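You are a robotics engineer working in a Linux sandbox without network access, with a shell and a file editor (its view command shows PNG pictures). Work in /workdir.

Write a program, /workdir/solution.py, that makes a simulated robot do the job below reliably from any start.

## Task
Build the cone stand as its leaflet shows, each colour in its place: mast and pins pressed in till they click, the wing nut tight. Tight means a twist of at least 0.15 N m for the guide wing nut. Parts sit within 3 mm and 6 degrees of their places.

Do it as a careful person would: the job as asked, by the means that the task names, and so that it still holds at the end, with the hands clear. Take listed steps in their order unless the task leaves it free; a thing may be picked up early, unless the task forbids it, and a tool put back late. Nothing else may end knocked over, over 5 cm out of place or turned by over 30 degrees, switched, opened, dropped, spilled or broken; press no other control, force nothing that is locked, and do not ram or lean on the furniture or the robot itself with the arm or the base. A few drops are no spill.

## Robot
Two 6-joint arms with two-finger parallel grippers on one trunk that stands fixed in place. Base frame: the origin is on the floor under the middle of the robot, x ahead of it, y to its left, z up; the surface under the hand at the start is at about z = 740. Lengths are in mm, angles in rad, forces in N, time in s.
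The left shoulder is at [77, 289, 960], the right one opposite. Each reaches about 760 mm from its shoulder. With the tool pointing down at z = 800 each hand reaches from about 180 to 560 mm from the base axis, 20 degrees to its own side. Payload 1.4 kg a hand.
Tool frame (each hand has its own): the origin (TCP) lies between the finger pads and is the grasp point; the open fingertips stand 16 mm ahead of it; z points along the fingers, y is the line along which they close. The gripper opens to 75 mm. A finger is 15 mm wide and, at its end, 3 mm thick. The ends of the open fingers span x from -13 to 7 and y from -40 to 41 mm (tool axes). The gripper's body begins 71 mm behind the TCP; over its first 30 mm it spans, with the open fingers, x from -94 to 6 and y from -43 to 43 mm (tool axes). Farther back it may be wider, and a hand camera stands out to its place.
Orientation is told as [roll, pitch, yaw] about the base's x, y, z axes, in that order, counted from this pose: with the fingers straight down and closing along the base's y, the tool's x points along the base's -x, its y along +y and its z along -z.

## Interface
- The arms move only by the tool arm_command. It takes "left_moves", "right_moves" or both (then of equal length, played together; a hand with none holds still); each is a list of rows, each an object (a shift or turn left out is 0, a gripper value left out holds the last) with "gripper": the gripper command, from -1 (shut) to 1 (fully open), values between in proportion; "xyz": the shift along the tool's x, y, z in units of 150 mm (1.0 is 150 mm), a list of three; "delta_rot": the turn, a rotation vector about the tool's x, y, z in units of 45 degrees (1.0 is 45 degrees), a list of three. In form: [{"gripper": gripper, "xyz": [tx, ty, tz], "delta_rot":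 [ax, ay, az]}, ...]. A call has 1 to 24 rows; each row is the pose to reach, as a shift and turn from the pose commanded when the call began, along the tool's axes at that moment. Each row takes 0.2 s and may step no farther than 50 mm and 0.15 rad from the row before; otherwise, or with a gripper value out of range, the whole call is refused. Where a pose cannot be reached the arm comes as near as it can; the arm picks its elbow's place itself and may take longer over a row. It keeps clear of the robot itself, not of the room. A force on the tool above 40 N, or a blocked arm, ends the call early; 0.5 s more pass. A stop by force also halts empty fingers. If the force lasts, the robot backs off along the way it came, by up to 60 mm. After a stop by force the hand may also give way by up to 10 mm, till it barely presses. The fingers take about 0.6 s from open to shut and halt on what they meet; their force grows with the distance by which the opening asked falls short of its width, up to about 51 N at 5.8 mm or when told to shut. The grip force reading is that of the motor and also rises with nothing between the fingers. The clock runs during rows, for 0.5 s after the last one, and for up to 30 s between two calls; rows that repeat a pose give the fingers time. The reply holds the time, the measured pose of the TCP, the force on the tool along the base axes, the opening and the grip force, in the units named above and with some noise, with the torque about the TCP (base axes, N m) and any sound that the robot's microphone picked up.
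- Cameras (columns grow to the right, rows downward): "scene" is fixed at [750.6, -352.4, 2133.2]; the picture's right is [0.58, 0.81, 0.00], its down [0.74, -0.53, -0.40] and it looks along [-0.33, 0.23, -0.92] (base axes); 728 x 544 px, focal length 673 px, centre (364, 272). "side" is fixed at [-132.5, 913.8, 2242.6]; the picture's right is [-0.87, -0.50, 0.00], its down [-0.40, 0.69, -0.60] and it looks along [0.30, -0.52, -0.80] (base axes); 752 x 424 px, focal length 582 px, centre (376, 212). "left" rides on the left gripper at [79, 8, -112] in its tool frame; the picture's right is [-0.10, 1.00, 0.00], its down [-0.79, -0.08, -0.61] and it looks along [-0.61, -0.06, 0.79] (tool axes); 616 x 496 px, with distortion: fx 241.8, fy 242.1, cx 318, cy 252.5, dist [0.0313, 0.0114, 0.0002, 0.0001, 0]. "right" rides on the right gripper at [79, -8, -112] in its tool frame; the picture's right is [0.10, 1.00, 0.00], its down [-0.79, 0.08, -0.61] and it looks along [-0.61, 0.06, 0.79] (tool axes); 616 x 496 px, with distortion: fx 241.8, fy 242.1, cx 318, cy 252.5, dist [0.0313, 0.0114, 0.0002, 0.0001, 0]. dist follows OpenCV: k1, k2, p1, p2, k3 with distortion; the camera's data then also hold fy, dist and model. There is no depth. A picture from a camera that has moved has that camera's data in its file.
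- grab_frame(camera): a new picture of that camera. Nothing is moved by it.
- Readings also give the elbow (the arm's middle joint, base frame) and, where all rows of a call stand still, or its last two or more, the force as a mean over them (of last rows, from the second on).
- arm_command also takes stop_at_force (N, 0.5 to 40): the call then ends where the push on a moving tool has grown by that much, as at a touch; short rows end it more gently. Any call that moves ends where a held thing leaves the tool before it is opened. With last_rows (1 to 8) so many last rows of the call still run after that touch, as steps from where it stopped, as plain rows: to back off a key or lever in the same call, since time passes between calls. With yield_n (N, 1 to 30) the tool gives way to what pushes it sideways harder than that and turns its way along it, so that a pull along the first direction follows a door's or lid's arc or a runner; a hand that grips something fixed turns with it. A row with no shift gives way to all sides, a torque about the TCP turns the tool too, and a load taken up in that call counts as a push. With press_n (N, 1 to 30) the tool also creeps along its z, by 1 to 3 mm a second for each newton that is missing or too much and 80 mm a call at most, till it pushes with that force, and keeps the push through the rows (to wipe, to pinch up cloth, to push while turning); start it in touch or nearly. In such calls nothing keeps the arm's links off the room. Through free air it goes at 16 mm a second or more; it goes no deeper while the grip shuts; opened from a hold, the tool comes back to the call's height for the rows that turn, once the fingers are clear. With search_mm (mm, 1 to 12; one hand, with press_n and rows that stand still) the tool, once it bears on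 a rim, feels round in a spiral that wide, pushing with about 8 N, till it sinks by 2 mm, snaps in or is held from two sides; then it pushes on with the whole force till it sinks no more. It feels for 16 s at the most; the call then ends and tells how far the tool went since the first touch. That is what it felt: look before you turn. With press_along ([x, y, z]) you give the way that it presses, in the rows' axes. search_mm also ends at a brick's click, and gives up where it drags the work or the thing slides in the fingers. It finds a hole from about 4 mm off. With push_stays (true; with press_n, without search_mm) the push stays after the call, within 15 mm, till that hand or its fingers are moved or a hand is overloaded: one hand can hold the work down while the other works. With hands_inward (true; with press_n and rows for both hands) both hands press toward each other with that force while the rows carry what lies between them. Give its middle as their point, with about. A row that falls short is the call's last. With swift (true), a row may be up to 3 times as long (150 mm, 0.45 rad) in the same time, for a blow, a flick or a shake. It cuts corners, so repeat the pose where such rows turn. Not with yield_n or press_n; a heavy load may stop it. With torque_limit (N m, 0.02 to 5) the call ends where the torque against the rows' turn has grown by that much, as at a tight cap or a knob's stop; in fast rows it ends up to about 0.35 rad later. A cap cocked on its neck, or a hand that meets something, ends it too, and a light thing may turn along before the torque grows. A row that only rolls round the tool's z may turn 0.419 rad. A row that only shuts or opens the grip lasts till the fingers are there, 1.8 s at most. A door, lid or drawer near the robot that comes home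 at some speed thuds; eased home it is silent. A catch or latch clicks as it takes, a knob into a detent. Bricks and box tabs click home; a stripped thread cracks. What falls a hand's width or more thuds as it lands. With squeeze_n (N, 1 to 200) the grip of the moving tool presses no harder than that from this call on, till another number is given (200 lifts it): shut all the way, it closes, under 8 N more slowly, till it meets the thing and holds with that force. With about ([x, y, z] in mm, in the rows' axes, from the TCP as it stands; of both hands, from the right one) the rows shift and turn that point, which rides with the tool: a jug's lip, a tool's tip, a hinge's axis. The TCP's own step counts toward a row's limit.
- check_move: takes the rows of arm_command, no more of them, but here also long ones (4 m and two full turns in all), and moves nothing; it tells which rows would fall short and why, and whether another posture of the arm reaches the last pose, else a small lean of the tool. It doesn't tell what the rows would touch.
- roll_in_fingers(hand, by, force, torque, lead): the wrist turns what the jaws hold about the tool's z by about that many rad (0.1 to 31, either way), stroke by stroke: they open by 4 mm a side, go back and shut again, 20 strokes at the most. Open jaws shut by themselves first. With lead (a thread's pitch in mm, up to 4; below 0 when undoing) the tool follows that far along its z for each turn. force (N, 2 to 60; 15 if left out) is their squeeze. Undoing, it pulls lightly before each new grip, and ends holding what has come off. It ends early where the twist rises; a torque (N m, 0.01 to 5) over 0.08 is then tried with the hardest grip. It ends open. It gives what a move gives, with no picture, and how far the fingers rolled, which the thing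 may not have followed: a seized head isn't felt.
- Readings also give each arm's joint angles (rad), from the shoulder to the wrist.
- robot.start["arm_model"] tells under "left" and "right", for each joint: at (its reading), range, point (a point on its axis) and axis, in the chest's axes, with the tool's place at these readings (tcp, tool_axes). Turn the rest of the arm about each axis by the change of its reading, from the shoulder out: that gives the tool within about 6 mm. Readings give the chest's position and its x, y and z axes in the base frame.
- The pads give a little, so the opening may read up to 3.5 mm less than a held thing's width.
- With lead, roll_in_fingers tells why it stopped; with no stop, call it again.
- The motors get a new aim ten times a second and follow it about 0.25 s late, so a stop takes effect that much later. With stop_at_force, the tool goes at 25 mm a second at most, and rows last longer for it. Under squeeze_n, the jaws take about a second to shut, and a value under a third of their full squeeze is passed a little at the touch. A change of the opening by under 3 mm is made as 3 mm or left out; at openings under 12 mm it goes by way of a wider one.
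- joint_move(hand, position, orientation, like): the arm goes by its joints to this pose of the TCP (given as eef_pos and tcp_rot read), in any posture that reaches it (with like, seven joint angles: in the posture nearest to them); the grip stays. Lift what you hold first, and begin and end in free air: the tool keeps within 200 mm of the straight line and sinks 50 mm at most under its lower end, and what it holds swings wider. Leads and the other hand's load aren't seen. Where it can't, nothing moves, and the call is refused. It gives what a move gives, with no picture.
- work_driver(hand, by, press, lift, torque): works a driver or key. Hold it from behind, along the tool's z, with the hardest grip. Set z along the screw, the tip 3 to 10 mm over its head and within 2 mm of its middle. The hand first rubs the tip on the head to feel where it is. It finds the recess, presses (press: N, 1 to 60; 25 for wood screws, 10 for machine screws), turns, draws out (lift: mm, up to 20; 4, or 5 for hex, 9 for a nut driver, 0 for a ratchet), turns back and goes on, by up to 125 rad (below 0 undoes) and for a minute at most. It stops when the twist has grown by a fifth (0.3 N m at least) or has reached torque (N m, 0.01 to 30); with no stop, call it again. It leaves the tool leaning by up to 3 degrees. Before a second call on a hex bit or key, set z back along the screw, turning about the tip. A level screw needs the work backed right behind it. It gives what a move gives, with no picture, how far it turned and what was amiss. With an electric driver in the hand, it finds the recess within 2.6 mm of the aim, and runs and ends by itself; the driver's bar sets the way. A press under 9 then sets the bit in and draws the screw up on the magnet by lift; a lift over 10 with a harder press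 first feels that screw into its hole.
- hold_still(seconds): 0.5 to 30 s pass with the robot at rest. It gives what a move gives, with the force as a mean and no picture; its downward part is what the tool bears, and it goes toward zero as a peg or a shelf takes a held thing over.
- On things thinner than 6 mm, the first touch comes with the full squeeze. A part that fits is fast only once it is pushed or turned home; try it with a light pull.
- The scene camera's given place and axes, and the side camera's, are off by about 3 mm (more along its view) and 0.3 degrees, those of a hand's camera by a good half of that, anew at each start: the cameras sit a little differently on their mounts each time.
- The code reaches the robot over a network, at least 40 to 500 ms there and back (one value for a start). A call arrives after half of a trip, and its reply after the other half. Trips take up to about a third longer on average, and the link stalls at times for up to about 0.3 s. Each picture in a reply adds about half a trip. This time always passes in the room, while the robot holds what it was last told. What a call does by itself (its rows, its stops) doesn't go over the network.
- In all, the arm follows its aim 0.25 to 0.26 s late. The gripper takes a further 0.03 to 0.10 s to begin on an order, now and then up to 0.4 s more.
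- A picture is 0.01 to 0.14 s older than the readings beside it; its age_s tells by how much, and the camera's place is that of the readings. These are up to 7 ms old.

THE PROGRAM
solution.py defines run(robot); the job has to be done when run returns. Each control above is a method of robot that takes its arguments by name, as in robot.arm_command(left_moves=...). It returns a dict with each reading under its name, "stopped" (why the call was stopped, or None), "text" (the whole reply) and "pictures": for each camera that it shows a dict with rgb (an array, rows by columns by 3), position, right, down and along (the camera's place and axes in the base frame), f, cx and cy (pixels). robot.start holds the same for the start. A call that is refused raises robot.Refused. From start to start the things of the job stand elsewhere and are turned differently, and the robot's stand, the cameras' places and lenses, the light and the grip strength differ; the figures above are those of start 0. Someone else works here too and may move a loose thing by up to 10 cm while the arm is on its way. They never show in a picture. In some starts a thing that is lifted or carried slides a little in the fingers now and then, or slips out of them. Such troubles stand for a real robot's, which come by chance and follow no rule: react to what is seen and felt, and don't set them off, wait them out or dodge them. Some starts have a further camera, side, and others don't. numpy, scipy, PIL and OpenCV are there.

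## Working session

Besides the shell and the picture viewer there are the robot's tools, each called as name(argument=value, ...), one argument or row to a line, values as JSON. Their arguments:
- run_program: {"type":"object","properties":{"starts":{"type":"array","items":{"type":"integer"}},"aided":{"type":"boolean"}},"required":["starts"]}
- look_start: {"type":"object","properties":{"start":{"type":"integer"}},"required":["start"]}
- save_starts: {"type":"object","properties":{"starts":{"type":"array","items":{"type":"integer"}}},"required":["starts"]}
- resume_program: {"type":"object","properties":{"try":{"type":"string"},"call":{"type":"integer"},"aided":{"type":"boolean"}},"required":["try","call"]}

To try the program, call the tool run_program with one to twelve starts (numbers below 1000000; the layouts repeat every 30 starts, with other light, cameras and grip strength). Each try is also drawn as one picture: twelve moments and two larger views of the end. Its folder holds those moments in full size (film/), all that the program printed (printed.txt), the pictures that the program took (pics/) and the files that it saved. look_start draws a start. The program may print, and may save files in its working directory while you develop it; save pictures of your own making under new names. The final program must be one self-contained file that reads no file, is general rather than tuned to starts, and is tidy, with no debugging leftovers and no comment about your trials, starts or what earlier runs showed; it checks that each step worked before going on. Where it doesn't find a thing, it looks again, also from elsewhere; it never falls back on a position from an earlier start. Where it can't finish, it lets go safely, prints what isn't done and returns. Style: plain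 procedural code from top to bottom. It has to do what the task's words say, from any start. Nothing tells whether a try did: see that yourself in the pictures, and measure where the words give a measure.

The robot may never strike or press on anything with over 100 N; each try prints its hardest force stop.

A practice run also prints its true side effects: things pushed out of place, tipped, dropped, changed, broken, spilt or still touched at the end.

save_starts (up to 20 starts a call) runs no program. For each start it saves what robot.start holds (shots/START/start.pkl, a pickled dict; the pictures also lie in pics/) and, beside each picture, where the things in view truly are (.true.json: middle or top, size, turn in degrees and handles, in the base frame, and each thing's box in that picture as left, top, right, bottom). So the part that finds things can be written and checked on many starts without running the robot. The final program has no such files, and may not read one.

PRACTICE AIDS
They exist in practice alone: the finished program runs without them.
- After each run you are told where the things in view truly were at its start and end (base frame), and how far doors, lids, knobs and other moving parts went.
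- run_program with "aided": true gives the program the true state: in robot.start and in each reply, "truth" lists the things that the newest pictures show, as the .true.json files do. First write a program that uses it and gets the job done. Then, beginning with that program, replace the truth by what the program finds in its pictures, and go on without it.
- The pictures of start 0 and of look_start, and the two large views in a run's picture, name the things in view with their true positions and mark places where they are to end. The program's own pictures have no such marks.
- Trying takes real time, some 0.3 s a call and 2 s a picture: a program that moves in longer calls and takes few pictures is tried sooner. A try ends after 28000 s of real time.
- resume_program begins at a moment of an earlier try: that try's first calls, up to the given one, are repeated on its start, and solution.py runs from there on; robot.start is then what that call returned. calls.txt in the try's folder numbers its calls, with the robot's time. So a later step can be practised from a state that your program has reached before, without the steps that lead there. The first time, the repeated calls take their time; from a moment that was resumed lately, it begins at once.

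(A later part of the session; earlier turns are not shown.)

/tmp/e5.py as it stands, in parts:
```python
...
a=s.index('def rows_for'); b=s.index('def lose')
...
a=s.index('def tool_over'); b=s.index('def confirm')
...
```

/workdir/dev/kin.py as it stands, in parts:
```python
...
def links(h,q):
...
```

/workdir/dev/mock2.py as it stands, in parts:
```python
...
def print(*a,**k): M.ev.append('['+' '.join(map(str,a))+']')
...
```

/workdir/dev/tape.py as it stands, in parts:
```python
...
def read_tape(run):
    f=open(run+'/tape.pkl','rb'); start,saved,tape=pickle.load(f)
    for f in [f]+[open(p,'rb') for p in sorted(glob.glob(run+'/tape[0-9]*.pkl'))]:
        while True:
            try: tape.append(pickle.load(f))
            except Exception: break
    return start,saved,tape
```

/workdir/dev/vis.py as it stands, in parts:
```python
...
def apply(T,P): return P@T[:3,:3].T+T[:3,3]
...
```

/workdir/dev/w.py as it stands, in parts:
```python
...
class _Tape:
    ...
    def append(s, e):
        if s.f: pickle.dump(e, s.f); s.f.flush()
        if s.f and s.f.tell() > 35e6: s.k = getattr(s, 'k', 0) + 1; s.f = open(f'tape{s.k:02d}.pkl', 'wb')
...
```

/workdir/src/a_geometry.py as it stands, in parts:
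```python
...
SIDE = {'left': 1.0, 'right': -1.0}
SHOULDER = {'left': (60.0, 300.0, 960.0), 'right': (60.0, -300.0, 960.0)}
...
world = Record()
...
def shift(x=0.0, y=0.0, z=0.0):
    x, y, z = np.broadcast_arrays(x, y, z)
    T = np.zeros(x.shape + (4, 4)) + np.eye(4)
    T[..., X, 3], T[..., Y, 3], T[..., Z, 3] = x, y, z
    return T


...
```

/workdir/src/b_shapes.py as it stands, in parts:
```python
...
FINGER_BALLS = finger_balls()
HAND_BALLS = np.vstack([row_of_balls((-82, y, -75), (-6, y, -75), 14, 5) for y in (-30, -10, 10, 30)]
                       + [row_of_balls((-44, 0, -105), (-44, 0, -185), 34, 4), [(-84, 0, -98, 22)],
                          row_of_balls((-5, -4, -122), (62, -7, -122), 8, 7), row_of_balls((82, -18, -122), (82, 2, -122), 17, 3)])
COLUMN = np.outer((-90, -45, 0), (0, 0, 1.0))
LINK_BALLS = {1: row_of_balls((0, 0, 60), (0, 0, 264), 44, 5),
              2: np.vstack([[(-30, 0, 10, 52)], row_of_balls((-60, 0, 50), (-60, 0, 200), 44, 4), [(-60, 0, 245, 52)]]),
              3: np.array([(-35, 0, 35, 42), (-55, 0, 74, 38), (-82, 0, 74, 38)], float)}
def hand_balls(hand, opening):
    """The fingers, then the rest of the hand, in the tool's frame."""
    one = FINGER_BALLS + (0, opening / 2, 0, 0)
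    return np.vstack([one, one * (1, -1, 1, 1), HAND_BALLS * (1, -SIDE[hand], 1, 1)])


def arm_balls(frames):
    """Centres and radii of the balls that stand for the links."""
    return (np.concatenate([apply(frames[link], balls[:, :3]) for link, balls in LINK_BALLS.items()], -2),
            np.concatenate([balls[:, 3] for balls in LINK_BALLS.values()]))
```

```bash
cd /workdir; cat > /tmp/g.py <<'E'
import sys; sys.path.insert(0,'/workdir/dev'); import rp,glob,tape
def info(hand,q,w):
    fr=links(hand,q,shift(*SHOULDER[hand])); b=hand_balls(hand,w); c,r=arm_balls(fr)
    c=np.vstack([apply(fr[6],b[:,:3]),c]); r=np.r_[b[:,3],r]
    box=np.linalg.norm(c-np.clip(c,(-80,-427,795),(160,427,856)),axis=1)-r; i=box.argmin()
    col=(np.linalg.norm(c[:len(b),None]-apply(fr[0],COLUMN),axis=2).min(1)-r[:len(b)]); j=col.argmin()
    up=(np.linalg.norm(c[:len(b),None]-apply(fr[1],LINK_BALLS[1][:,:3]),axis=2).min(1)-r[:len(b)])
    wr=(np.linalg.norm(c[-4:,None]-apply(fr[0],COLUMN),axis=2).min(1)-r[-4:])
    return box[i],i,c[i].round(),col[j].round(),j,up.min().round(),wr.min().round(),q.round(2)
for n in (897,900):
    ck0('/workdir/runs/036_start69/ck_%04d.bin'%n); a=world.arms['right']; print(n,info('right',a.q,a.opening))
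print(len(FINGER_BALLS),len(HAND_BALLS))
rows=[]
for r in sorted(glob.glob('/workdir/runs/0[123]*/tape.pkl')):
    try: st,sv,tp=tape.read_tape(r[:-9])
    except Exception: continue
    for i,(name,k,rep) in enumerate(tp):
        if isinstance(rep,dict) and 'left_eef_pos' in rep:
            for h in SIDE:
                if h+'_moves' in k:
                    rows.append((*info(h,np.delete(rep[h+'_joint angles'],2),rep[h+'_width']),r[14:-9],i+1,'body' in rep['text']))
for key in (0,3,5,6):
    print(); seen=set()
    for x in sorted(rows,key=lambda x:x[key]):
        if x[-3] not in seen and len(seen)<6: seen.add(x[-3]); print(*x)
print([x for x in rows if x[-1]])
E
OMP_NUM_THREADS=1 python3 /tmp/g.py 2>&1 | sed 's/np.float64//g; s/np.int64//g; s/\(\.[0-9][0-9]\)[0-9]*/\1/g'
```

```text
897 ((9.00), (27), array([ 179., -242.,  833.]), (109.0), (96), (133.0), (148.0), array([ 0.58,  0.09,  2.67,  0.42,  1.72, -0.72]))
900 ((8.98), (81), array([ 183., -234.,  858.]), (106.0), (96), (128.0), (149.0), array([ 0.63,  0.09,  2.66,  0.42,  1.78, -0.67]))
31 35

3.52 80 [178. 189. 851.] 382.0 96 265.0 400.0 [ 1.28  0.9   1.4   0.37  1.51 -0.27] 034_start25 186 False
6.45 77 [180. -95. 850.] 275.0 96 235.0 354.0 [ 1.13  0.74  1.69  0.78  1.42 -0.55] 033_start25 35 False
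6.74 94 [ 180. -414.  869.] 147.0 96 182.0 197.0 [-0.62  0.23  2.46  0.1   1.6  -0.03] 033_start0 121 False
11.82 77 [ 186. -142.  841.] 322.0 96 180.0 433.0 [ 1.19  1.04  1.13  1.27  1.52 -0.4 ] 016_start0 32 False
12.50 55 [181. -96. 816.] 336.0 96 213.0 434.0 [ 1.17  1.04  1.13  1.09  1.29 -0.38] 035_start3 37 False
12.58 77 [ 187. -142.  838.] 317.0 96 196.0 427.0 [ 1.16  1.04  1.19  1.2   1.36 -0.42] 036_start63 33 False

34.88 58 [ 199. -351.  877.] 51.0 94 100.0 129.0 [-0.12 -0.36  2.73  0.46  1.61  0.4 ] 029_start9 26 True
54.76 17 [ 217. -167.  870.] 69.0 94 87.0 175.0 [ 0.49 -0.24  2.54  0.6   1.63  0.23] 029_start3 17 True
51.59 17 [ 215. -155.  866.] 80.0 94 97.0 173.0 [ 0.56 -0.23  2.55  0.62  1.69  0.49] 036_start63 17 False
55.18 21 [ 218. -154.  876.] 81.0 94 97.0 174.0 [ 0.54 -0.22  2.54  0.61  1.68  0.47] 035_start3 17 False
53.02 17 [ 216. -152.  869.] 82.0 94 97.0 175.0 [ 0.56 -0.24  2.54  0.62  1.68  0.49] 034_start3 17 False
53.70 17 [ 217. -152.  866.] 83.0 94 99.0 175.0 [ 0.56 -0.22  2.54  0.61  1.69  0.49] 033_start3 17 False

54.76 17 [ 217. -167.  870.] 69.0 94 87.0 175.0 [ 0.49 -0.24  2.54  0.6   1.63  0.23] 029_start3 17 True
53.02 17 [ 216. -152.  869.] 82.0 94 97.0 175.0 [ 0.56 -0.24  2.54  0.62  1.68  0.49] 034_start3 17 False
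55.18 21 [ 218. -154.  876.] 81.0 94 97.0 174.0 [ 0.54 -0.22  2.54  0.61  1.68  0.47] 035_start3 17 False
51.59 17 [ 215. -155.  866.] 80.0 94 97.0 173.0 [ 0.56 -0.23  2.55  0.62  1.69  0.49] 036_start63 17 False
53.70 17 [ 217. -152.  866.] 83.0 94 99.0 175.0 [ 0.56 -0.22  2.54  0.61  1.69  0.49] 033_start3 17 False
34.88 58 [ 199. -351.  877.] 51.0 94 100.0 129.0 [-0.12 -0.36  2.73  0.46  1.61  0.4 ] 029_start9 26 True

18.94 64 [ 193. -393.  859.] 137.0 66 129.0 121.0 [-0.32  0.02  2.78  0.22  2.02  1.31] 022_start0 31 False
16.84 64 [ 191. -394.  858.] 135.0 66 129.0 121.0 [-0.33  0.02  2.78  0.22  2.02  1.3 ] 035_start0 152 False
56.66 94 [ 234. -241.  793.] 182.0 94 167.0 127.0 [ 0.31  0.33  2.76 -0.76  2.    0.33] 033_start2 167 False
55.52 94 [ 232. -237.  789.] 184.0 94 167.0 127.0 [ 0.34  0.35  2.76 -0.77  2.06  0.35] 034_start2 231 False
27.89 66 [ 202. -356.  843.] 140.0 94 135.0 128.0 [-0.29  0.04  2.75  0.22  1.98  1.21] 035_start3 98 False
74.63 96 [ 212. -289.  932.] 136.0 96 148.0 129.0 [ 0.17 -0.63  2.71  0.09  1.03 -0.37] 015_start0 96 False
[((54.76), (17), array([ 217., -167.,  870.]), (69.0), (94), (87.0), (175.0), array([ 0.49, -0.24,  2.54,  0.6 ,  1.63,  0.23]), '029_start3', 17, True), ((34.88), (58), array([ 199., -351.,  877.]), (51.0), (94), (100.0), (129.0), array([-0.12, -0.36,  2.73,  0.46,  1.61,  0.4 ]), '029_start9', 26, True)]
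```

```bash
cd /workdir && wc -l src/*.py && cat src/d_motion.py
```

```text
   163 src/a_geometry.py
   254 src/b_shapes.py
   732 src/c_vision.py
   276 src/d_motion.py
   236 src/e_survey.py
   198 src/f_grasp.py
   385 src/g_job.py
   223 src/h_nut.py
    45 src/i_run.py
  2512 total


# ---------------------------------------------------------------- room to move

def gaps_to(thing, centres, radii):
    """The gap between a thing and each ball."""
    shape = thing.model
    local = apply(inverse(pose(thing)), centres)
    gaps = np.linalg.norm(local - shape.middle, axis=-1) - shape.radius
    near = gaps - radii < 40
    gaps[near] = np.maximum.reduceat(local[near] @ shape.planes[:, :3].T - shape.planes[:, 3], shape.firsts, 1).min(1)
    return gaps - radii


def hand_gaps(arm, tools, opening, skip=(), other=True, berth=5.0):
    """The room round the hand and arm at each of these reachable tool poses. All but the fingers get a berth."""
    balls = hand_balls(arm.hand, opening)
    balls[2 * len(FINGER_BALLS):, 3] += berth
    frames = true_links(arm, joints_at(arm, tools))
    hand, (centres, radii) = apply(tools, balls[:, :3]), arm_balls(frames)
    own = np.concatenate([apply(frames[0], COLUMN), apply(frames[1], LINK_BALLS[1][:, :3])], 1)
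    gaps = (np.linalg.norm(hand[:, ::-3, None] - own[:, None], axis=3).min(2) - balls[::-3, 3]).min(1) - 62
    return np.minimum(gaps, ball_gaps(arm, np.concatenate([hand, centres], 1), np.r_[balls[:, 3], radii + berth], skip, other))


def ball_gaps(arm, centres, radii, skip=(), other=True):
    gaps = np.full(len(centres), 40.0)
    low, high = centres.min((0, 1)) - 100, centres.max((0, 1)) + 100
    for thing in known():
        middle = apply(pose(thing), thing.model.middle[None])[0]
        if thing not in skip and np.linalg.norm(np.clip(middle, low, high) - middle) < thing.model.radius:
            gaps = np.minimum(gaps, gaps_to(thing, centres, radii).min(1))
    if other:
        others, sizes = robot_balls(world.arms[OTHER[arm.hand]])
        for centre, size in zip(others, sizes):
            if (centre > low).all() and (centre < high).all():
                gaps = np.minimum(gaps, (np.linalg.norm(centres - centre, axis=2) - radii).min(1) - size - 8)
    return gaps


def path_gaps(arm, joints):
    """The room round the arm and what it holds at each of these true joint angles."""
    tools = true_links(arm, joints)[6] @ arm.tool.local
    load = arm.load
    gaps = hand_gaps(arm, tools, arm.opening, (load,))
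    if load:
        gaps = np.minimum(gaps, ball_gaps(arm, apply(tools @ load.local, load.model.skin), 0.0, (load,)))
    return gaps


def reach_room(arm, tools):
    return joint_room(readings_for(arm, joints_at(arm, tools)))


def between(arm, a, b, step, turn_step):
    """Joint angles from a to b, so many that the tool and wrist step no farther than given."""
    tools = links(arm.hand, np.linspace(a, b, 13))[6]
    steps = pose_step(inverse(tools[:-1]) @ tools[1:])
    count = 12 * max(np.linalg.norm(steps[:, :3], axis=1).max() / step, np.linalg.norm(steps[:, 3:], axis=1).max() / turn_step)
    return np.linspace(a, b, int(max(count, abs(b - a).max() / turn_step)) + 2)[1:]


def route(arm, goal, margin=18.0):
    """Corners, as true joint angles, of a free way to the goal. Close to its ends less room will do."""
    start = true_joints(arm, arm.q)
    ends = np.array([start, goal])
    end_tools, end_gaps = links(arm.hand, ends)[6], path_gaps(arm, ends)

    def free(a, b):
        joints = between(arm, a, b, 14, 0.07)
        apart = inverse(end_tools)[:, None] @ links(arm.hand, joints)[6]
        distances = np.linalg.norm(apart[..., :3, 3], axis=-1) + 40 * np.linalg.norm(apart[..., :3, :3] - np.eye(3), axis=(2, 3))
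        return (path_gaps(arm, joints) > np.minimum(margin, (end_gaps[:, None] - 2 + 0.15 * distances).min(0))).all()

    def exits(end, tool):
        count = 50
        rises = world.random.uniform((-150, -60, 0), (40, 60, 220), (count, 3)) * np.linspace(0.25, 1.2, count)[:, None]
        rises[:4] = (0, 0, 40), (0, 0, 90), (-30, 0, 150), -80 * tool[:3, Z]
        pitches = world.random.uniform(0, 0.6, count) * (np.arange(count) >= 4)
        joints = np.vstack([np.r_[end[0], PARKED[1:]], solve_joints(arm.hand, shift(*rises.T) @ tool @ turn(Y, -pitches))])
        joints = joints[joint_room(joints) > 0.03]
        return joints[path_gaps(arm, joints) > margin / 2][:20]

    if free(start, goal):
        return [goal]
    nodes = np.vstack([ends, exits(start, end_tools[0]), exits(goal, end_tools[1])])
    lengths = np.linalg.norm(nodes[:, None] - nodes, axis=2) + 0.3
    lengths[0, 1] = lengths[1, 0] = np.inf
    cleared, failures = np.zeros(lengths.shape, bool), np.zeros(len(nodes))
    for _ in range(120):
        distances, previous = dijkstra(lengths + ~cleared * (failures[:, None] + failures), indices=1, return_predecessors=True)
        if np.isinf(distances[0]):
            break
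        way = [0]
        while way[-1] != 1:
            way.append(previous[way[-1]])
        for i, j in zip(way, way[1:]):
            if not (cleared[i, j] or free(nodes[i], nodes[j])):
                lengths[i, j] = lengths[j, i] = np.inf
                failures[[i, j]] += 0.3
                break
            cleared[i, j] = cleared[j, i] = True
        else:
            return list(nodes[way[1:]])
    return None


# ---------------------------------------------------------------- moving

FRICTION = np.array([[0.26, 0.1, 0.1, 0.3, 0.36, 0.28], [0, 0.065, 0.045, 0.15, 0, 0]]) * DEG  # idle, and per N m of load
STIFFNESS = np.array([80.0, 80, 80, 10, 10, 10])  # N m per rad
PARKED = np.array([-1.4, -0.5, 1.75, 1.0, np.pi / 2, 0.0])


def in_short_steps(arm, commands):
    """Steps that are too long for one row are halved."""
    chain = np.vstack([arm.q + arm.lead, commands])
    tools = links(arm.hand, chain)[6]
    steps = pose_step(inverse(tools[:-1]) @ tools[1:])
    long = (np.linalg.norm(steps[:, :3], axis=1) > 48) | (np.linalg.norm(steps[:, 3:], axis=1) > 0.145)
    return np.insert(commands, np.flatnonzero(long), (chain[:-1] + chain[1:])[long] / 2, 0)


def rows_for(arm, commands, opening=None):
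    """The rows of a call for these joint angles."""
    steps = pose_step(inverse(links(arm.hand, arm.q + arm.lead)[6]) @ links(arm.hand, commands)[6])
    rows = [{'xyz': (step[:3] / 150).tolist(), 'delta_rot': (step[3:] / (np.pi / 4)).tolist()} for step in steps]
    if opening is not None:
        rows[0]['gripper'] = float(np.clip(opening / 37.5 - 1, -1, 1))
    return rows


def lose(thing, why):
    thing.last_seen, thing.misses = pose(thing)[:3, 3], 2
    thing.local, thing.parent, thing.model, thing.caught = None, None, MODELS[thing.kind], False
    for arm in world.arms.values():
        arm.load = None if arm.load is thing else arm.load
    raise Trouble(f'the {thing.kind} {why}')


def command(arm, commands, opening=None, **options):
    """One call. The lead is how far the command lies beyond the readings."""
    commands = in_short_steps(arm, commands)
    try:
        reply = note(world.robot.arm_command(**{arm.hand + '_moves': rows_for(arm, commands, opening)}, **options))
    except world.robot.Refused as refusal:
        raise Trouble(f'a move of the {arm.hand} arm was refused ({refusal})')
    world.clicks += 'snap' in reply['text'] or 'click' in reply['text']
    short = re.search(r'out of reach.*?row (\d+)', reply['text'])
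    last = min(int(short.group(1)), len(commands)) - 1 if short else -1
    arm.lead = np.zeros(6) if reply['stopped'] else np.clip(commands[last], JOINT_LOW, JOINT_HIGH) - arm.q
    reply['stopped'] = reply['stopped'] or bool(short)
    if arm.load and arm.opening < 0.4 * arm.width:
        lose(arm.load, 'has left the fingers')
    return reply


def bearing(arm, q, force):
    """How far each soft joint must be commanded ahead for the gripped point to push straight down with that force."""
    lever = links(arm.hand, q)[6][:3, :3] @ arm.grip_point
    return jacobian(arm.hand, q).T @ np.r_[0, 0, -force, np.cross(lever, (0, 0, -force))] / 1000 / STIFFNESS


def play(arm, joints, opening=None, touching=False, force=0.0, **options):
    """Leads the arm through true joint angles, a row each, making up for friction and play. Ends at a stop.
    In free air, most of what the arm then falls short by is put down to its droop."""
    for part in np.array_split(joints, 1 + (len(joints) - 1) // 20):
        before, slack, commands = true_joints(arm, arm.q), arm.slack, []
        frictions = FRICTION[0] + FRICTION[1] * abs(weight_torques(arm.hand, part))
        lead = arm.lead
        for wanted, reading, friction in zip(part, readings_for(arm, part), frictions):
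            lead = np.clip(lead + 3 * (wanted - before), -friction, friction)
            slack = np.clip(slack + (wanted - before) / (0.1 * DEG), -1, 1)
            commands.append(reading + lead + arm.errors[2] * (slack - arm.slack) + bearing(arm, reading, force))
            before = wanted
        reply = command(arm, np.array(commands), opening, **options)
        if reply['stopped']:
            break
        if not touching:
            arm.lead = 0.7 * lead + 0.3 * arm.lead
    return reply


def push(arm, force, drop=0.0):
    """Pushes straight down from where the tool is, or from so much lower."""
    goal = arm.q + np.linalg.solve(jacobian(arm.hand, arm.q), (0, 0, -drop, 0, 0, 0)) + bearing(arm, arm.q, force)
    return command(arm, np.vstack([between(arm, arm.q + arm.lead, goal, 12, 0.05), goal, goal]))


def travel(arm, goal, opening=None):
    """Goes through free air to true joint angles."""
    for _ in range(3):
        corners = None if np.isnan(goal).any() else route(arm, goal) or route(arm, goal, 12) or route(arm, goal, 7)
        if corners is None:
            raise Trouble(f'no free way for the {arm.hand} arm')
        legs = [between(arm, a, b, 36, 0.11) for a, b in zip([true_joints(arm, arm.q)] + corners, corners)]
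        if not play(arm, np.vstack([np.vstack([leg, leg[-1]]) for leg in legs]), opening)['stopped']:
            return
    raise Trouble(f'the {arm.hand} arm is held up')


def glide(arm, T, step=10.0, **options):
    """Moves the tool straight to T."""
    here = pose(arm.tool)
    way = pose_step(inverse(here) @ T)
    count = int(max(np.linalg.norm(way[:3]) / step, np.linalg.norm(way[3:]) / (0.006 * step))) + 1
    joints = joints_at(arm, blend(here, T, np.arange(1, count + 1) / count))
    if joint_room(joints).min() < -0.04:
        raise Trouble(f'the {arm.hand} arm cannot reach')
    return play(arm, np.vstack([joints, joints[-1]]), **options)


def settle(arm, T, point, slack, tries=4):
    """Glides to T again and again till a point of the tool is within the slack, given along the base's axes."""
    for _ in range(tries):
        off = apply(pose(arm.tool), point[None])[0] - apply(T, point[None])[0]
        log('      off', off)
        if np.linalg.norm(off / slack) < 1:
            return True
        glide(arm, T, 5)
    return False


def fold(arm, swing=-0.35):
    """Folds the arm up, swung outward at least so far."""
    if arm.q[0] > swing + 0.1 or abs(arm.q - PARKED)[1:].max() > 0.2:
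        travel(arm, np.r_[swing, PARKED[1:]])


def make_way(arm):
    fold(world.arms[OTHER[arm.hand]])


# ---------------------------------------------------------------- looking

def sight_lines_free(eyes, points, arm):
    """For each eye, the share of the points that neither a thing nor this arm hides."""
    starts, ends = np.repeat(eyes, len(points), 0), np.tile(points, (len(eyes), 1))
    hidden = np.any([hidden_by(thing, starts, ends, 0.5) for thing in known()], 0)
    rays = ends - starts
    for centre, radius in zip(*robot_balls(arm)):
        nearest = np.clip(np.sum(rays * (centre - starts), 1) / np.sum(rays * rays, 1), 0, 1)
        hidden |= np.linalg.norm(starts + nearest[:, None] * rays - centre, axis=1) < radius
    return 1 - hidden.reshape(len(eyes), -1).mean(1)


def view_poses(arm, point, distances, pitches):
    """Tool poses from which the hand's camera has the point in the clear part of its picture."""
    yaws, pitches, distances, rises = (a.ravel() for a in np.meshgrid(np.arange(0, 360, 15) * DEG, np.array(pitches) * DEG,
                                                                    distances, (0.25, 0.6)))
    seen = apply(world.cameras[arm.hand].local, unit(np.c_[0 * rises, -rises, 1 + 0 * rises]) * distances[:, None])
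    tools = tool_pose(point, yaws, pitches) @ shift(*-seen.T)
    return tools[reach_room(arm, tools) > 0.08]


def look_at(arm, point, distance=200.0, unlike=(), steep=1.0):
    """Takes a picture of the place from a free spot, if it can from another direction than the given ones."""
    tools = view_poses(arm, point, distance * np.array([1, 1.25, 1.6]), (-15, 0, 15, 30, 45, 60))
    if not len(tools):
        return None
    eyes = (tools @ world.cameras[arm.hand].local)[:, :3, 3]
    sights = unit(eyes - point)
    joints = joints_at(arm, tools)
    costs = (np.linalg.norm(eyes - point, axis=1) / distance + 1.5 * abs(steep - sights[:, Z]) + 0.15 * abs(joints - arm.q).max(1)
             - 2 * sight_lines_free(eyes, point + 12 * round_about(4) + (0, 0, 25 * (steep == 1)), world.arms[OTHER[arm.hand]]))
    for direction in unlike:
        costs += 3 * np.maximum(abs(sights @ direction) - 0.5, 0) ** 2 + 6 * np.maximum(sights @ direction - 0.85, 0)
    order = np.argsort(costs)[:200]
    for i in order[path_gaps(arm, joints[order]) > 25][:4]:
        if route(arm, joints[i]):
            travel(arm, joints[i])
            picture, = photograph(arm.hand)
            aim_roughly(picture)
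            picture.direction = sights[i]
            return picture
    return None
```

```bash
cd /workdir && cat src/e_survey.py src/f_grasp.py
```

```text
# ---------------------------------------------------------------- finding everything

FAN = np.arange(-12, 13, 3) * DEG
ENOUGH = {'table': -1, 'leaflet': -1, 'rack': 0.25, 'nut': 0.35, 'dish': 0.6, 'white': 0.55, 'base': 0.65}
LOOSE = ('holder',) * 3 + ('dish',) * 3 + CONE_COLOURS + ('collar',)


def middle_of(thing):
    return apply(pose(thing), thing.model.middle[None])[0]


def level_axes(thing):
    """The base's axes at the thing's middle, counted in the thing's frame."""
    return inverse(pose(thing)) @ shift(*middle_of(thing))


def find(thing, pictures, centre, radius, **options):
    """Searches for the thing and, if it is seen well enough, takes its pose into the filter."""
    thing.local = None
    guesses = search(thing, pictures, np.array(centre, float), radius, **options)
    guesses = [guess for guess in guesses if guess[0] > max(ENOUGH.get(thing.kind, 0.5), guesses[0][0] - 0.1)]

    def quality(guess):
        put_seen(thing, *guess[1:], pictures[-1].camera)
        return fit(pictures[-1:], [thing], trial=True).get(thing, (0.5, 0))[0]

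    rated = [(guess, quality(guess)) for guess in guesses]
    rated = [(guess[0] + 0.5 * fits, guess) for guess, fits in rated if fits > 0.4 or thing.model.deck]
    thing.local, thing.misses = None, 0
    if rated:
        put_seen(thing, *max(rated, key=lambda entry: entry[0])[1][1:], pictures[-1].camera)
        fit(pictures[-1:], [thing])
    return bool(rated)


def find_missing(pictures):
    """Searches the pictures for everything whose place is not known."""
    middle = pose(world.base)[:3, 3]
    for thing in world.things:
        if thing.local is None and thing.kind in ('board', 'rack'):
            find(thing, pictures, middle + ((-60, -290, 0) if thing.kind == 'board' else (-160, 0, 0)), 100, yaws=FAN)
            if thing.local is not None and thing.kind == 'board':
                stock_board(thing)
        elif thing.local is None and thing.kind in LOOSE + ('mast', 'guide'):
            find(thing, pictures, middle + (60, -20, 0), (330, 480), rests=thing.model.rests[:1])


def put_on_perch(thing):
    """Takes the thing to be on the peg, or in the seat, where it was left."""
    put(thing, thing.perch.local, doubt((1.2, 1.2, 0.5), 0.7), thing.perch.parent)
    attach(thing, None)


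def stock_board(board):
    """Pins, pads and washer have their places on the board."""
    for kind, x, spread, z in (('pin', 135, 68, 22), ('pad', -30, 72, 17), ('washer', -110, 0, 17)):
        for y in {-spread, 0, spread}:
            thing = add_thing(kind)
            thing.perch = Record(parent=board, local=shift(x, y, z))
            put_on_perch(thing)


def first_look():
    """Finds what a picture from above shows."""
    world.base = add_thing('base')
    for _ in range(4):
        pictures = photograph('scene')
        if find(world.base, pictures, (500, 0), (170, 230), yaws=FAN):
            break
    else:
        raise Trouble('the base is not to be seen')
    middle = pose(world.base)[:3, 3]
    table = add_thing('table')
    find(table, pictures, middle + (165, -215, 0), 48, yaws=[0.0])
    add_thing('neighbours', np.eye(4), parent=table)
    find(add_thing('leaflet'), pictures, middle + (250, 0, 0), (70, 90), yaws=FAN)
    for kind in ('board', 'rack', 'mast', 'guide', 'nut') + LOOSE:
        add_thing(kind)
    find_missing(pictures)


def relocate(fixture):
    """Moves the base, board or rack, with what stands on it, to where a picture from above shows it clearly better."""
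    scene, now = photograph('scene'), pose(fixture)
    guesses = search(fixture, scene, middle_of(fixture), 110, yaws=np.arctan2(now[Y, X], now[X, X]) + 2 * FAN)
    fixture.misses = 0
    log('RELOCATE', fixture.kind, guesses[0][0], match(scene, fixture.model, now[None]))
    if guesses[0][0] > match(scene, fixture.model, now[None])[0] + 0.1:
        put_seen(fixture, *guesses[0][1:], scene[0].camera)
        fit(scene, [fixture])
        for thing in known():
            if thing.perch and thing.perch.parent is fixture:
                put_on_perch(thing)


def review(pictures):
    """Fits the pictures, and counts how often in a row a thing has not shown where it should. Returns what was seen."""
    verdicts = fit(pictures)
    for thing, (quality, amount) in verdicts.items():
        if amount < 15 or thing.kind == 'finger' or thing.parent is not None:
            continue
        thing.misses = thing.misses + 1 if quality < 0.4 else 0
        if quality < 0.55:
            loosen(thing, doubt((1, 1, 0), (0, 0, 50 / thing.model.radius)), level_axes(thing))
        if thing.model.deck and thing.misses > 1:
            relocate(thing)
    return {thing for thing, (quality, amount) in verdicts.items() if quality > 0.45 and amount > 8}


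def look_from_near(point, distance, unlike=(), steep=1.0):
    """Like look_at, with the nearer hand or else with the other one."""
    for hand in sorted(SIDE, key=lambda hand: -SIDE[hand] * point[Y]):
        make_way(world.arms[hand])
        picture = look_at(world.arms[hand], point, distance, unlike, steep)
        if picture:
            return picture
    return None


def look_closely(thing, unlike=()):
    """Fits the thing's pose to a close picture from aslant. Returns that picture if the thing shows well in it."""
    picture = look_from_near(middle_of(thing), max(135, 2 * thing.model.radius), unlike, steep=0.8)
    if not picture:
        return None
    fit([picture], [other for other in known() if other is not thing])
    home_in(thing, [picture], doubt(1.2, min(8, 200 / thing.model.radius)), shift(*thing.model.middle))
    quality, amount = fit([picture], [thing]).get(thing, (0, 0))
    return picture if quality > (0.6 if thing.kind == 'nut' else 0.5) and amount > 35 else None


def examine(thing, point, radius):
    """Searches for a small thing from close above. A second picture, from the side, confirms it and tells how it leans."""
    thing.local = None
    above = look_from_near(point, max(150, 2 * thing.model.radius + 15, 2.2 * radius))
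    if above:
        review([above])
    if above and find(thing, [above], point, radius, seeds=10):
        loosen(thing, doubt(0.5, min(5, 120 / thing.model.radius)), shift(*thing.model.middle))
        if look_closely(thing, [above.direction]):
            return True
    thing.local = None
    return False


def hunt(thing, everywhere):
    """Finds a lost thing: on its perch, at the likeliest spots in a picture from above, or else by going over the table."""
    log('HUNT', thing.kind)
    if thing.local is not None:
        thing.last_seen = middle_of(thing)
    thing.misses = 0
    if thing.perch:
        put_on_perch(thing)
        picture = look_closely(thing)
        if picture and look_closely(thing, [picture.direction]):
            return True
    thing.local = None
    for arm in world.arms.values():
        fold(arm, PARKED[0])
    scene = photograph('scene')
    review(scene)
    middle = pose(world.base)[:3, 3]
    centre, radius = (middle + (0, -260, 0), (330, 260)) if thing.last_seen is None else (thing.last_seen, 160)
    spots = []
    for _, T, _ in search(thing, scene, centre, radius, rests=thing.model.rests[:2], seeds=25):
        spot = apply(T, thing.model.middle[None])[0]
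        if len(spots) < 3 and all(np.linalg.norm(spot - other) > 60 for other in spots):
            spots.append(spot)
    sweep = np.array([(x, y, TABLE) for x in range(240, 700, 150) for y in range(-525, 530, 150)])
    sweep = sweep[on_table(sweep)]
    sweep = sweep[np.argsort(np.linalg.norm(sweep - centre, axis=1))][:None if everywhere else 1]
    found = any(examine(thing, *where) for where in [(spot, 35) for spot in spots] + [(spot, 90) for spot in sweep])
    thing.perch = None if found else thing.perch
    return found


def match_ends(mast, pictures):
    """The mast's sides tell neither where it ends nor which way it points, so its ends are matched. Returns the change."""
    changes = np.vstack([way @ shift(z=np.arange(-70, 71)) for way in (UPRIGHT, shift(z=MAST_LENGTH) @ UPSIDE_DOWN)])
    for picture in pictures:
        mark_taken(picture, ())
    scores = match(pictures, MODELS['mast ends'], pose(mast) @ changes)
    log('ENDS', *['%.2f@%d' % (s.max(), s.argmax() - 70) for s in scores.reshape(2, -1)])
    attach(mast, None, changes[scores.argmax()])
    loosen(mast, doubt((0, 0, 1), 0))
    return changes[scores.argmax()]


def check_mast(mast):
    """Looks at both ends of the mast from close by, till they are where they are thought to be."""
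    for _ in range(3):
        pictures = []
        for end in apply(pose(mast), np.outer((-8, MAST_LENGTH + 8), (0, 0, 1))):
            picture = look_from_near(end, 160)
            if picture:
                review([picture])
                pictures.append(picture)
        if not pictures or abs(match_ends(mast, pictures)[Z, 3]) < 5:
            return


def take_stock(kind):
    """Finds again whatever is no longer where it was. Returns the parts of this kind that are at hand."""
    review(photograph('scene'))
    for thing in world.things:
        if thing.misses > 1 and not thing.built and not thing.caught:
            hunt(thing, everywhere=False)
    parts = [thing for thing in world.things if thing.kind == kind and not thing.built]
    if all(part.local is None for part in parts) and not any(hunt(part, everywhere=True) for part in parts[:1]):
        raise Trouble(f'no {kind} is to be seen')
    if kind == 'mast' and not parts[0].perch:
        check_mast(parts[0])
    return [part for part in parts if part.caught] or [part for part in parts if part.local is not None]


def survey():
    """Folds the arms away, finds the things from above and lets each hand's camera learn its arm's errors."""
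    for arm in world.arms.values():
        start = true_joints(arm, arm.q)
        folded = np.r_[start[0], PARKED[1:]]
        play(arm, np.vstack([between(arm, start, folded, 36, 0.11), between(arm, folded, PARKED, 36, 0.11)]))
    first_look()
    middle = pose(world.base)[:3, 3]
    for hand, arm in world.arms.items():
        make_way(arm)
        directions = []
        for offset, distance in (((-20, 130, 0), 360), ((60, 240, 0), 280), ((-120, 100, 0), 260)):
            picture = look_at(arm, middle + np.array(offset) * (1, SIDE[hand], 1), distance, directions)
            if picture:
                directions.append(picture.direction)
                review([picture])
                find_missing([picture])
    for thing in world.things:
        if thing.local is None and thing.kind in LOOSE + ('mast', 'guide'):
            thing.misses = 2


# ---------------------------------------------------------------- ways to hold the parts

def grips(points, pitches, ahead, width, spare, yaws=(0,), best=20, cost=0.0):
    """Grips on points of the part that lie so far ahead of the TCP. Rows of (tool pose, ahead, width, opening, cost)."""
    return [(tool_pose(point, yaw * DEG, pitch * DEG) @ shift(-0.1 * ahead, 0, -ahead), ahead, width, width + 2 * spare,
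             cost + abs(pitch - best) / 100 + 0.03 * i)
            for i, point in enumerate(points) for yaw in yaws for pitch in pitches]


def spins(count):
    return turn(Z, np.arange(count) * 2 * np.pi / count)


def handling(holds, alike, squeeze, lift, entry, leeway=2.0, picks=None, press=0.0, slack=0.8, short=0.0, enough=5.0, pinch=0.0):
    """Alike are the turns that leave the part the same, picks those by which a grip may be turned to pick it up.
    Lift frees the part from its peg, entry is how far it slides into its place, and press the force that it may need there.
    The hand can bring it to so far short of its place; from enough over that it finds its way by itself.
    A soft part is held with the fingers open by pinch."""
    poses, aheads, widths, openings, costs = map(np.array, zip(*holds))
    return Record(poses=poses, aheads=aheads, widths=widths, openings=openings, costs=costs, alike=alike, squeeze=squeeze, lift=lift,
                  entry=entry, leeway=leeway, picks=alike if picks is None else picks, press=press, slack=slack, short=short, enough=enough, pinch=pinch)


STEEP = range(-30, 66, 5)
FLIPPED = shift(z=14) @ UPSIDE_DOWN
SPOOL = handling(grips([(0, 0, 92)], range(-30, 96, 5), 2, 47, 12), spins(24), 20, 15, 70, slack=1.5, enough=21)
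HANDLING = {
    'mast': handling(grips([(0, 0, z) for z in (85, 100, 115, 135, 150)], range(45, 96, 5), 7, 10, 9, best=60), spins(4), 200, 45, 35,
                     picks=np.vstack([spins(4) @ turn(Z, roll * DEG) for roll in (0, -8, 8, -16, 16)]), press=30),
    'collar': handling(grips([(0, 0, 9)], range(0, 101, 5), 10, 26, 8, best=45), spins(4), 12, 15, 45,
                       picks=np.vstack([way @ spins(4) @ turn(Z, off * DEG) for way in (UPRIGHT, FLIPPED) for off in (0, -14, 14)])),
    'pin': handling(grips([(0, 0, 42), (0, 0, 60)], range(-30, 91, 5), 3, 5.8, 10), spins(24), 200, 25, 12, press=30),
    'dish': handling(grips([(0, 0, 12.5)], STEEP, 11, 17.4, 9), spins(24), 30, 15, 78, enough=23),
    'pad': handling(grips([(0, 0, 3)], STEEP, 8, 55, 6), spins(24), 30, 15, 68, leeway=1.2, slack=1.5, short=7, enough=2, pinch=50.5),
    'holder': handling(grips([(0, 0, 38)], range(-30, 121, 5), 5, 36.6, 10), spins(24), 25, 15, 62, enough=18),
    'gold': SPOOL, 'blue': SPOOL, 'white': SPOOL,
    'guide': handling(grips([(0, 0, 8)], STEEP, 9, 20, 8, yaws=(0, 180))
                      + grips([(-32, 0, 5), (-48, 0, 5)], STEEP, 10, 12, 8, yaws=(0, 180), cost=0.6), spins(1), 200, 25, 22, enough=6.5),
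    'washer': handling([grip for pitch in STEEP for grip in grips([(0, 0, 2 + abs(pitch) / 35)], [pitch], 11, 18, 7)],
                       spins(24), 15, 15, 9, leeway=1.0, enough=6.5),
    'nut': handling([grip for spare, cost in ((6, 0), (3.5, 0.5))
                     for grip in grips([(0, 0, 12)], range(-90, 161, 10), 9, 34.7, spare, (90,), 30, cost)], spins(2), 30, 15, 8),
}
REACH_IN = 40.0
LET_GO = 8.0


def make_seat(kind, parent, local):
    """A place for a part, with the turns that will do there and the moves for which the hand needs room."""
    how = HANDLING[kind]
    return Record(kind=kind, parent=parent, local=local, turn=UPRIGHT, turns=dict.fromkeys(SIDE, how.alike),
                  moves=shift(z=np.array([how.entry / 2, how.entry + 13])))


def seat_pose(seat):
    return pose(seat.parent) @ seat.local


def floor_lift(thing, T, tools, openings):
    """How far the tool must be raised for the fingertips to stay on the floor on which the thing lies at T."""
    underside = apply(T, thing.model.skin)[:, Z].min()
    lying = underside < floor_under(apply(T, thing.model.middle[None]), *known('rack'))[0] + 3
    tips = apply(tools, np.array([(-3, 0, 16), (6, 0, 16)]))[..., Z].min(-1) - abs(tools[..., Z, Y]) * (openings / 2 + 3.4)
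    return lying * np.clip(underside + 0.8 - tips, 0, 10)


def holds_at(arm, thing, T, turns, moves, poses, openings, caution, press=0.0):
    """For each of these grips, the cost of holding the thing at T, turned in the best of these ways, and of moving it on."""
    if not len(turns):
        return Record(costs=np.full(len(poses), np.inf), turns=poses)
    kept = thing.local, thing.parent
    thing.local, thing.parent = T, None
    openings = np.tile(openings, len(turns))
    tools = (T @ turns[:, None] @ poses).reshape(-1, 4, 4)
    tools = shift(z=floor_lift(thing, T, tools, openings)) @ tools
    way = np.stack([tools @ shift(z=-back) for back in (0, REACH_IN / 2, REACH_IN)]
                   + [shift(*T[:3, 3]) @ move @ shift(*-T[:3, 3]) @ tools for move in moves])
    room, slopes = reach_room(arm, way).min(0), abs(tools[:, Z, Y])
    gaps = np.where((room > 0.01 + 0.03 * caution) & (slopes < 0.55), 40.0, -10.0)
    for i, tried in enumerate(way):
        for opening in np.unique(openings):
            left = (gaps > 2 * caution - 2) & (openings == opening)
            if left.any():
                gaps[left] = np.minimum(gaps[left], hand_gaps(arm, tried[left], opening, (thing,) * (i > 2), False, 4 + 4 * caution))
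    thing.local, thing.parent = kept
    joints = joints_at(arm, tools)
    bends = press / 1000 * np.linalg.norm(jacobian(arm.hand, joints)[:, Z] / STIFFNESS, axis=1)
    costs = (0.04 / (abs(room) + 0.03) + 1.5 / (np.maximum(gaps, 0) + 2) + 0.2 * abs(joints[:, 5]) + 2 * slopes
             + 6 * np.maximum(bends - 0.42, 0))
    costs = np.where(gaps > 2 * caution - 2, costs + world.variety * world.random.random(len(costs)), np.inf).reshape(len(turns), -1)
    return Record(costs=costs.min(0), turns=turns[costs.argmin(0)])


def lift_for(thing):
    return HANDLING[thing.kind].lift + thing.caught * HANDLING[thing.kind].entry


def pick_holds(thing, T, caution):
    how = HANDLING[thing.kind]
    return {hand: holds_at(arm, thing, T, how.picks, [shift(z=lift_for(thing))], how.poses, how.openings, caution)
            for hand, arm in world.arms.items()}


def seat_holds(thing, seat, caution):
    how = HANDLING[thing.kind]
    return {hand: holds_at(arm, thing, seat_pose(seat), seat.turns[hand], seat.moves, how.poses, how.widths + LET_GO, caution, how.press)
            for hand, arm in world.arms.items()}


def present_hold(arm, T, turns, moves, caution):
    """The cost of bringing the load to T as it truly sits in the fingers, and the turn that suits best, or None."""
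    holds = holds_at(arm, arm.load, T, turns, moves, inverse(arm.load.local)[None], [arm.width + LET_GO], caution)
    return Record(cost=holds.costs[0], turn=holds.turns[0]) if np.isfinite(holds.costs[0]) else None


def best_hold(thing, here, there, how=None):
    """The cheapest hand and grip that will do at both places, or None."""
    how = how or HANDLING[thing.kind]
    choices = [(here[hand].costs + there[hand].costs + how.costs, hand) for hand in SIDE]
    costs, hand = min(choices, key=lambda choice: choice[0].min())
    i = costs.argmin()
    if np.isfinite(costs[i]):
        return Record(cost=costs[i], thing=thing, arm=world.arms[hand], how=how, grip=i, pick=here[hand].turns[i])
    return None


def free_spots(thing):
    """Spots on the table where the thing could be put down, those with the most room for a hand first."""
    reach = min(thing.model.radius, 45)
    x, y = np.meshgrid(np.arange(230, 620, 15), np.arange(-480, 481, 15))
    spots = np.c_[x.ravel(), y.ravel(), np.full(x.size, TABLE + 6)]
    around = spots + (1.5 * reach + 10) * round_about(8)[:, None]
    floors = floor_under(around)
    spots[:, Z] = floors[0] + 6
    spots = spots[on_table(around).all(0) & (np.ptp(floors, axis=0) == 0) & (floors[0] < TABLE + 10)]
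    others = [other for other in known() if other.kind != 'table' and other is not thing]
    skins = np.vstack([apply(pose(other), other.model.skin) for other in others])
    low, high = (cKDTree(skins[skins[:, Z] > TABLE + z]).query(spots + (0, 0, 1.5 * z))[0] for z in (10, 60))
    handy = 2 * np.minimum(low - reach, 45) + 0.5 * np.minimum(high, 200) - 0.2 * abs(np.hypot(spots[:, X] - 60, abs(spots[:, Y]) - 300) - 320)
    chosen = []
    for spot in spots[np.argsort(-handy)]:
        if len(chosen) < 12 and all(np.linalg.norm(spot - other) > 70 for other in chosen):
            chosen.append(spot)
    return chosen


def resting_poses(thing, spot):
    """The ways to lay the thing on that spot. Each comes with the poses in which it may come to rest."""
    shape = thing.model
    for rests in shape.layings:
        for yaw in np.arange(0, 360 // (shape.repeats or 360) if rests[0] is UPRIGHT else 360, 30) * DEG:
            poses = [laid_down(thing, shift(*spot) @ turn(Z, yaw) @ rest @ shift(*-shape.middle)) for rest in rests]
            skin = apply(poses[0], shape.skin)
            if ball_gaps(None, skin[None], 0.0, (thing, *known('table', 'board')), other=False)[0] > 12 and on_table(skin).all():
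                yield poses


def plan_stop(thing, first_leg, seat, caution):
    """A place on the table from which the thing can be taken to its seat, in one leg or else in two.
    first_leg tells the hold by which it gets to a place. Returns that hold and the place, or None."""
    there = seat_holds(thing, seat, caution)
    if not any(np.isfinite(holds.costs).any() for holds in there.values()):
        return None
    stops, plans = [], []
    for count, spot in enumerate(free_spots(thing)):
        for poses in resting_poses(thing, spot):
            holds = [pick_holds(thing, T, caution) for T in poses]
            first, lasts = first_leg(poses[0], holds[0]), [best_hold(thing, here, there) for here in holds]
            last = sum(last.cost if last else 20 for last in lasts) / len(lasts)
            stops.append(Record(pose=poses[0], holds=holds[0], first=first, last=last))
            if first and lasts[0]:
                plans.append((first.cost + last, first, poses[0]))
        if plans and count >= 2 and min(plan[0] for plan in plans) < 10:
            break
    if not plans:
        plans = [(stop.first.cost + onward.last, stop.first, stop.pose) for stop in stops if stop.first
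                 for onward in stops if onward.last < 20 and best_hold(thing, stop.holds, onward.holds)]
    return min(plans, key=lambda plan: plan[0])[1:] if plans else None


def plan_pick(things, seat):
    """The hold that takes one of the things to the seat or, if none does that, to a place from which one does.
    Less room is put up with only where there is no other way."""
    for caution in (1, 0.5, 0):
        there = seat_holds(things[0], seat, caution)
        heres = [pick_holds(thing, pose(thing), caution) for thing in things]
        direct = [hold for hold in (best_hold(thing, here, there) for thing, here in zip(things, heres)) if hold]
        if direct:
            return min(direct, key=lambda hold: hold.cost)
        cheapest = [min(holds.costs.min() for holds in here.values()) for here in heres]
        thing, here = things[np.argmin(cheapest)], heres[np.argmin(cheapest)]
        if caution < 1 and np.isfinite(min(cheapest)):
            plan = plan_stop(thing, lambda T, holds: best_hold(thing, here, holds), seat, caution)
            if plan:
                return plan[0]
    raise Trouble(f'no way to take the {seat.kind} to its place')
```

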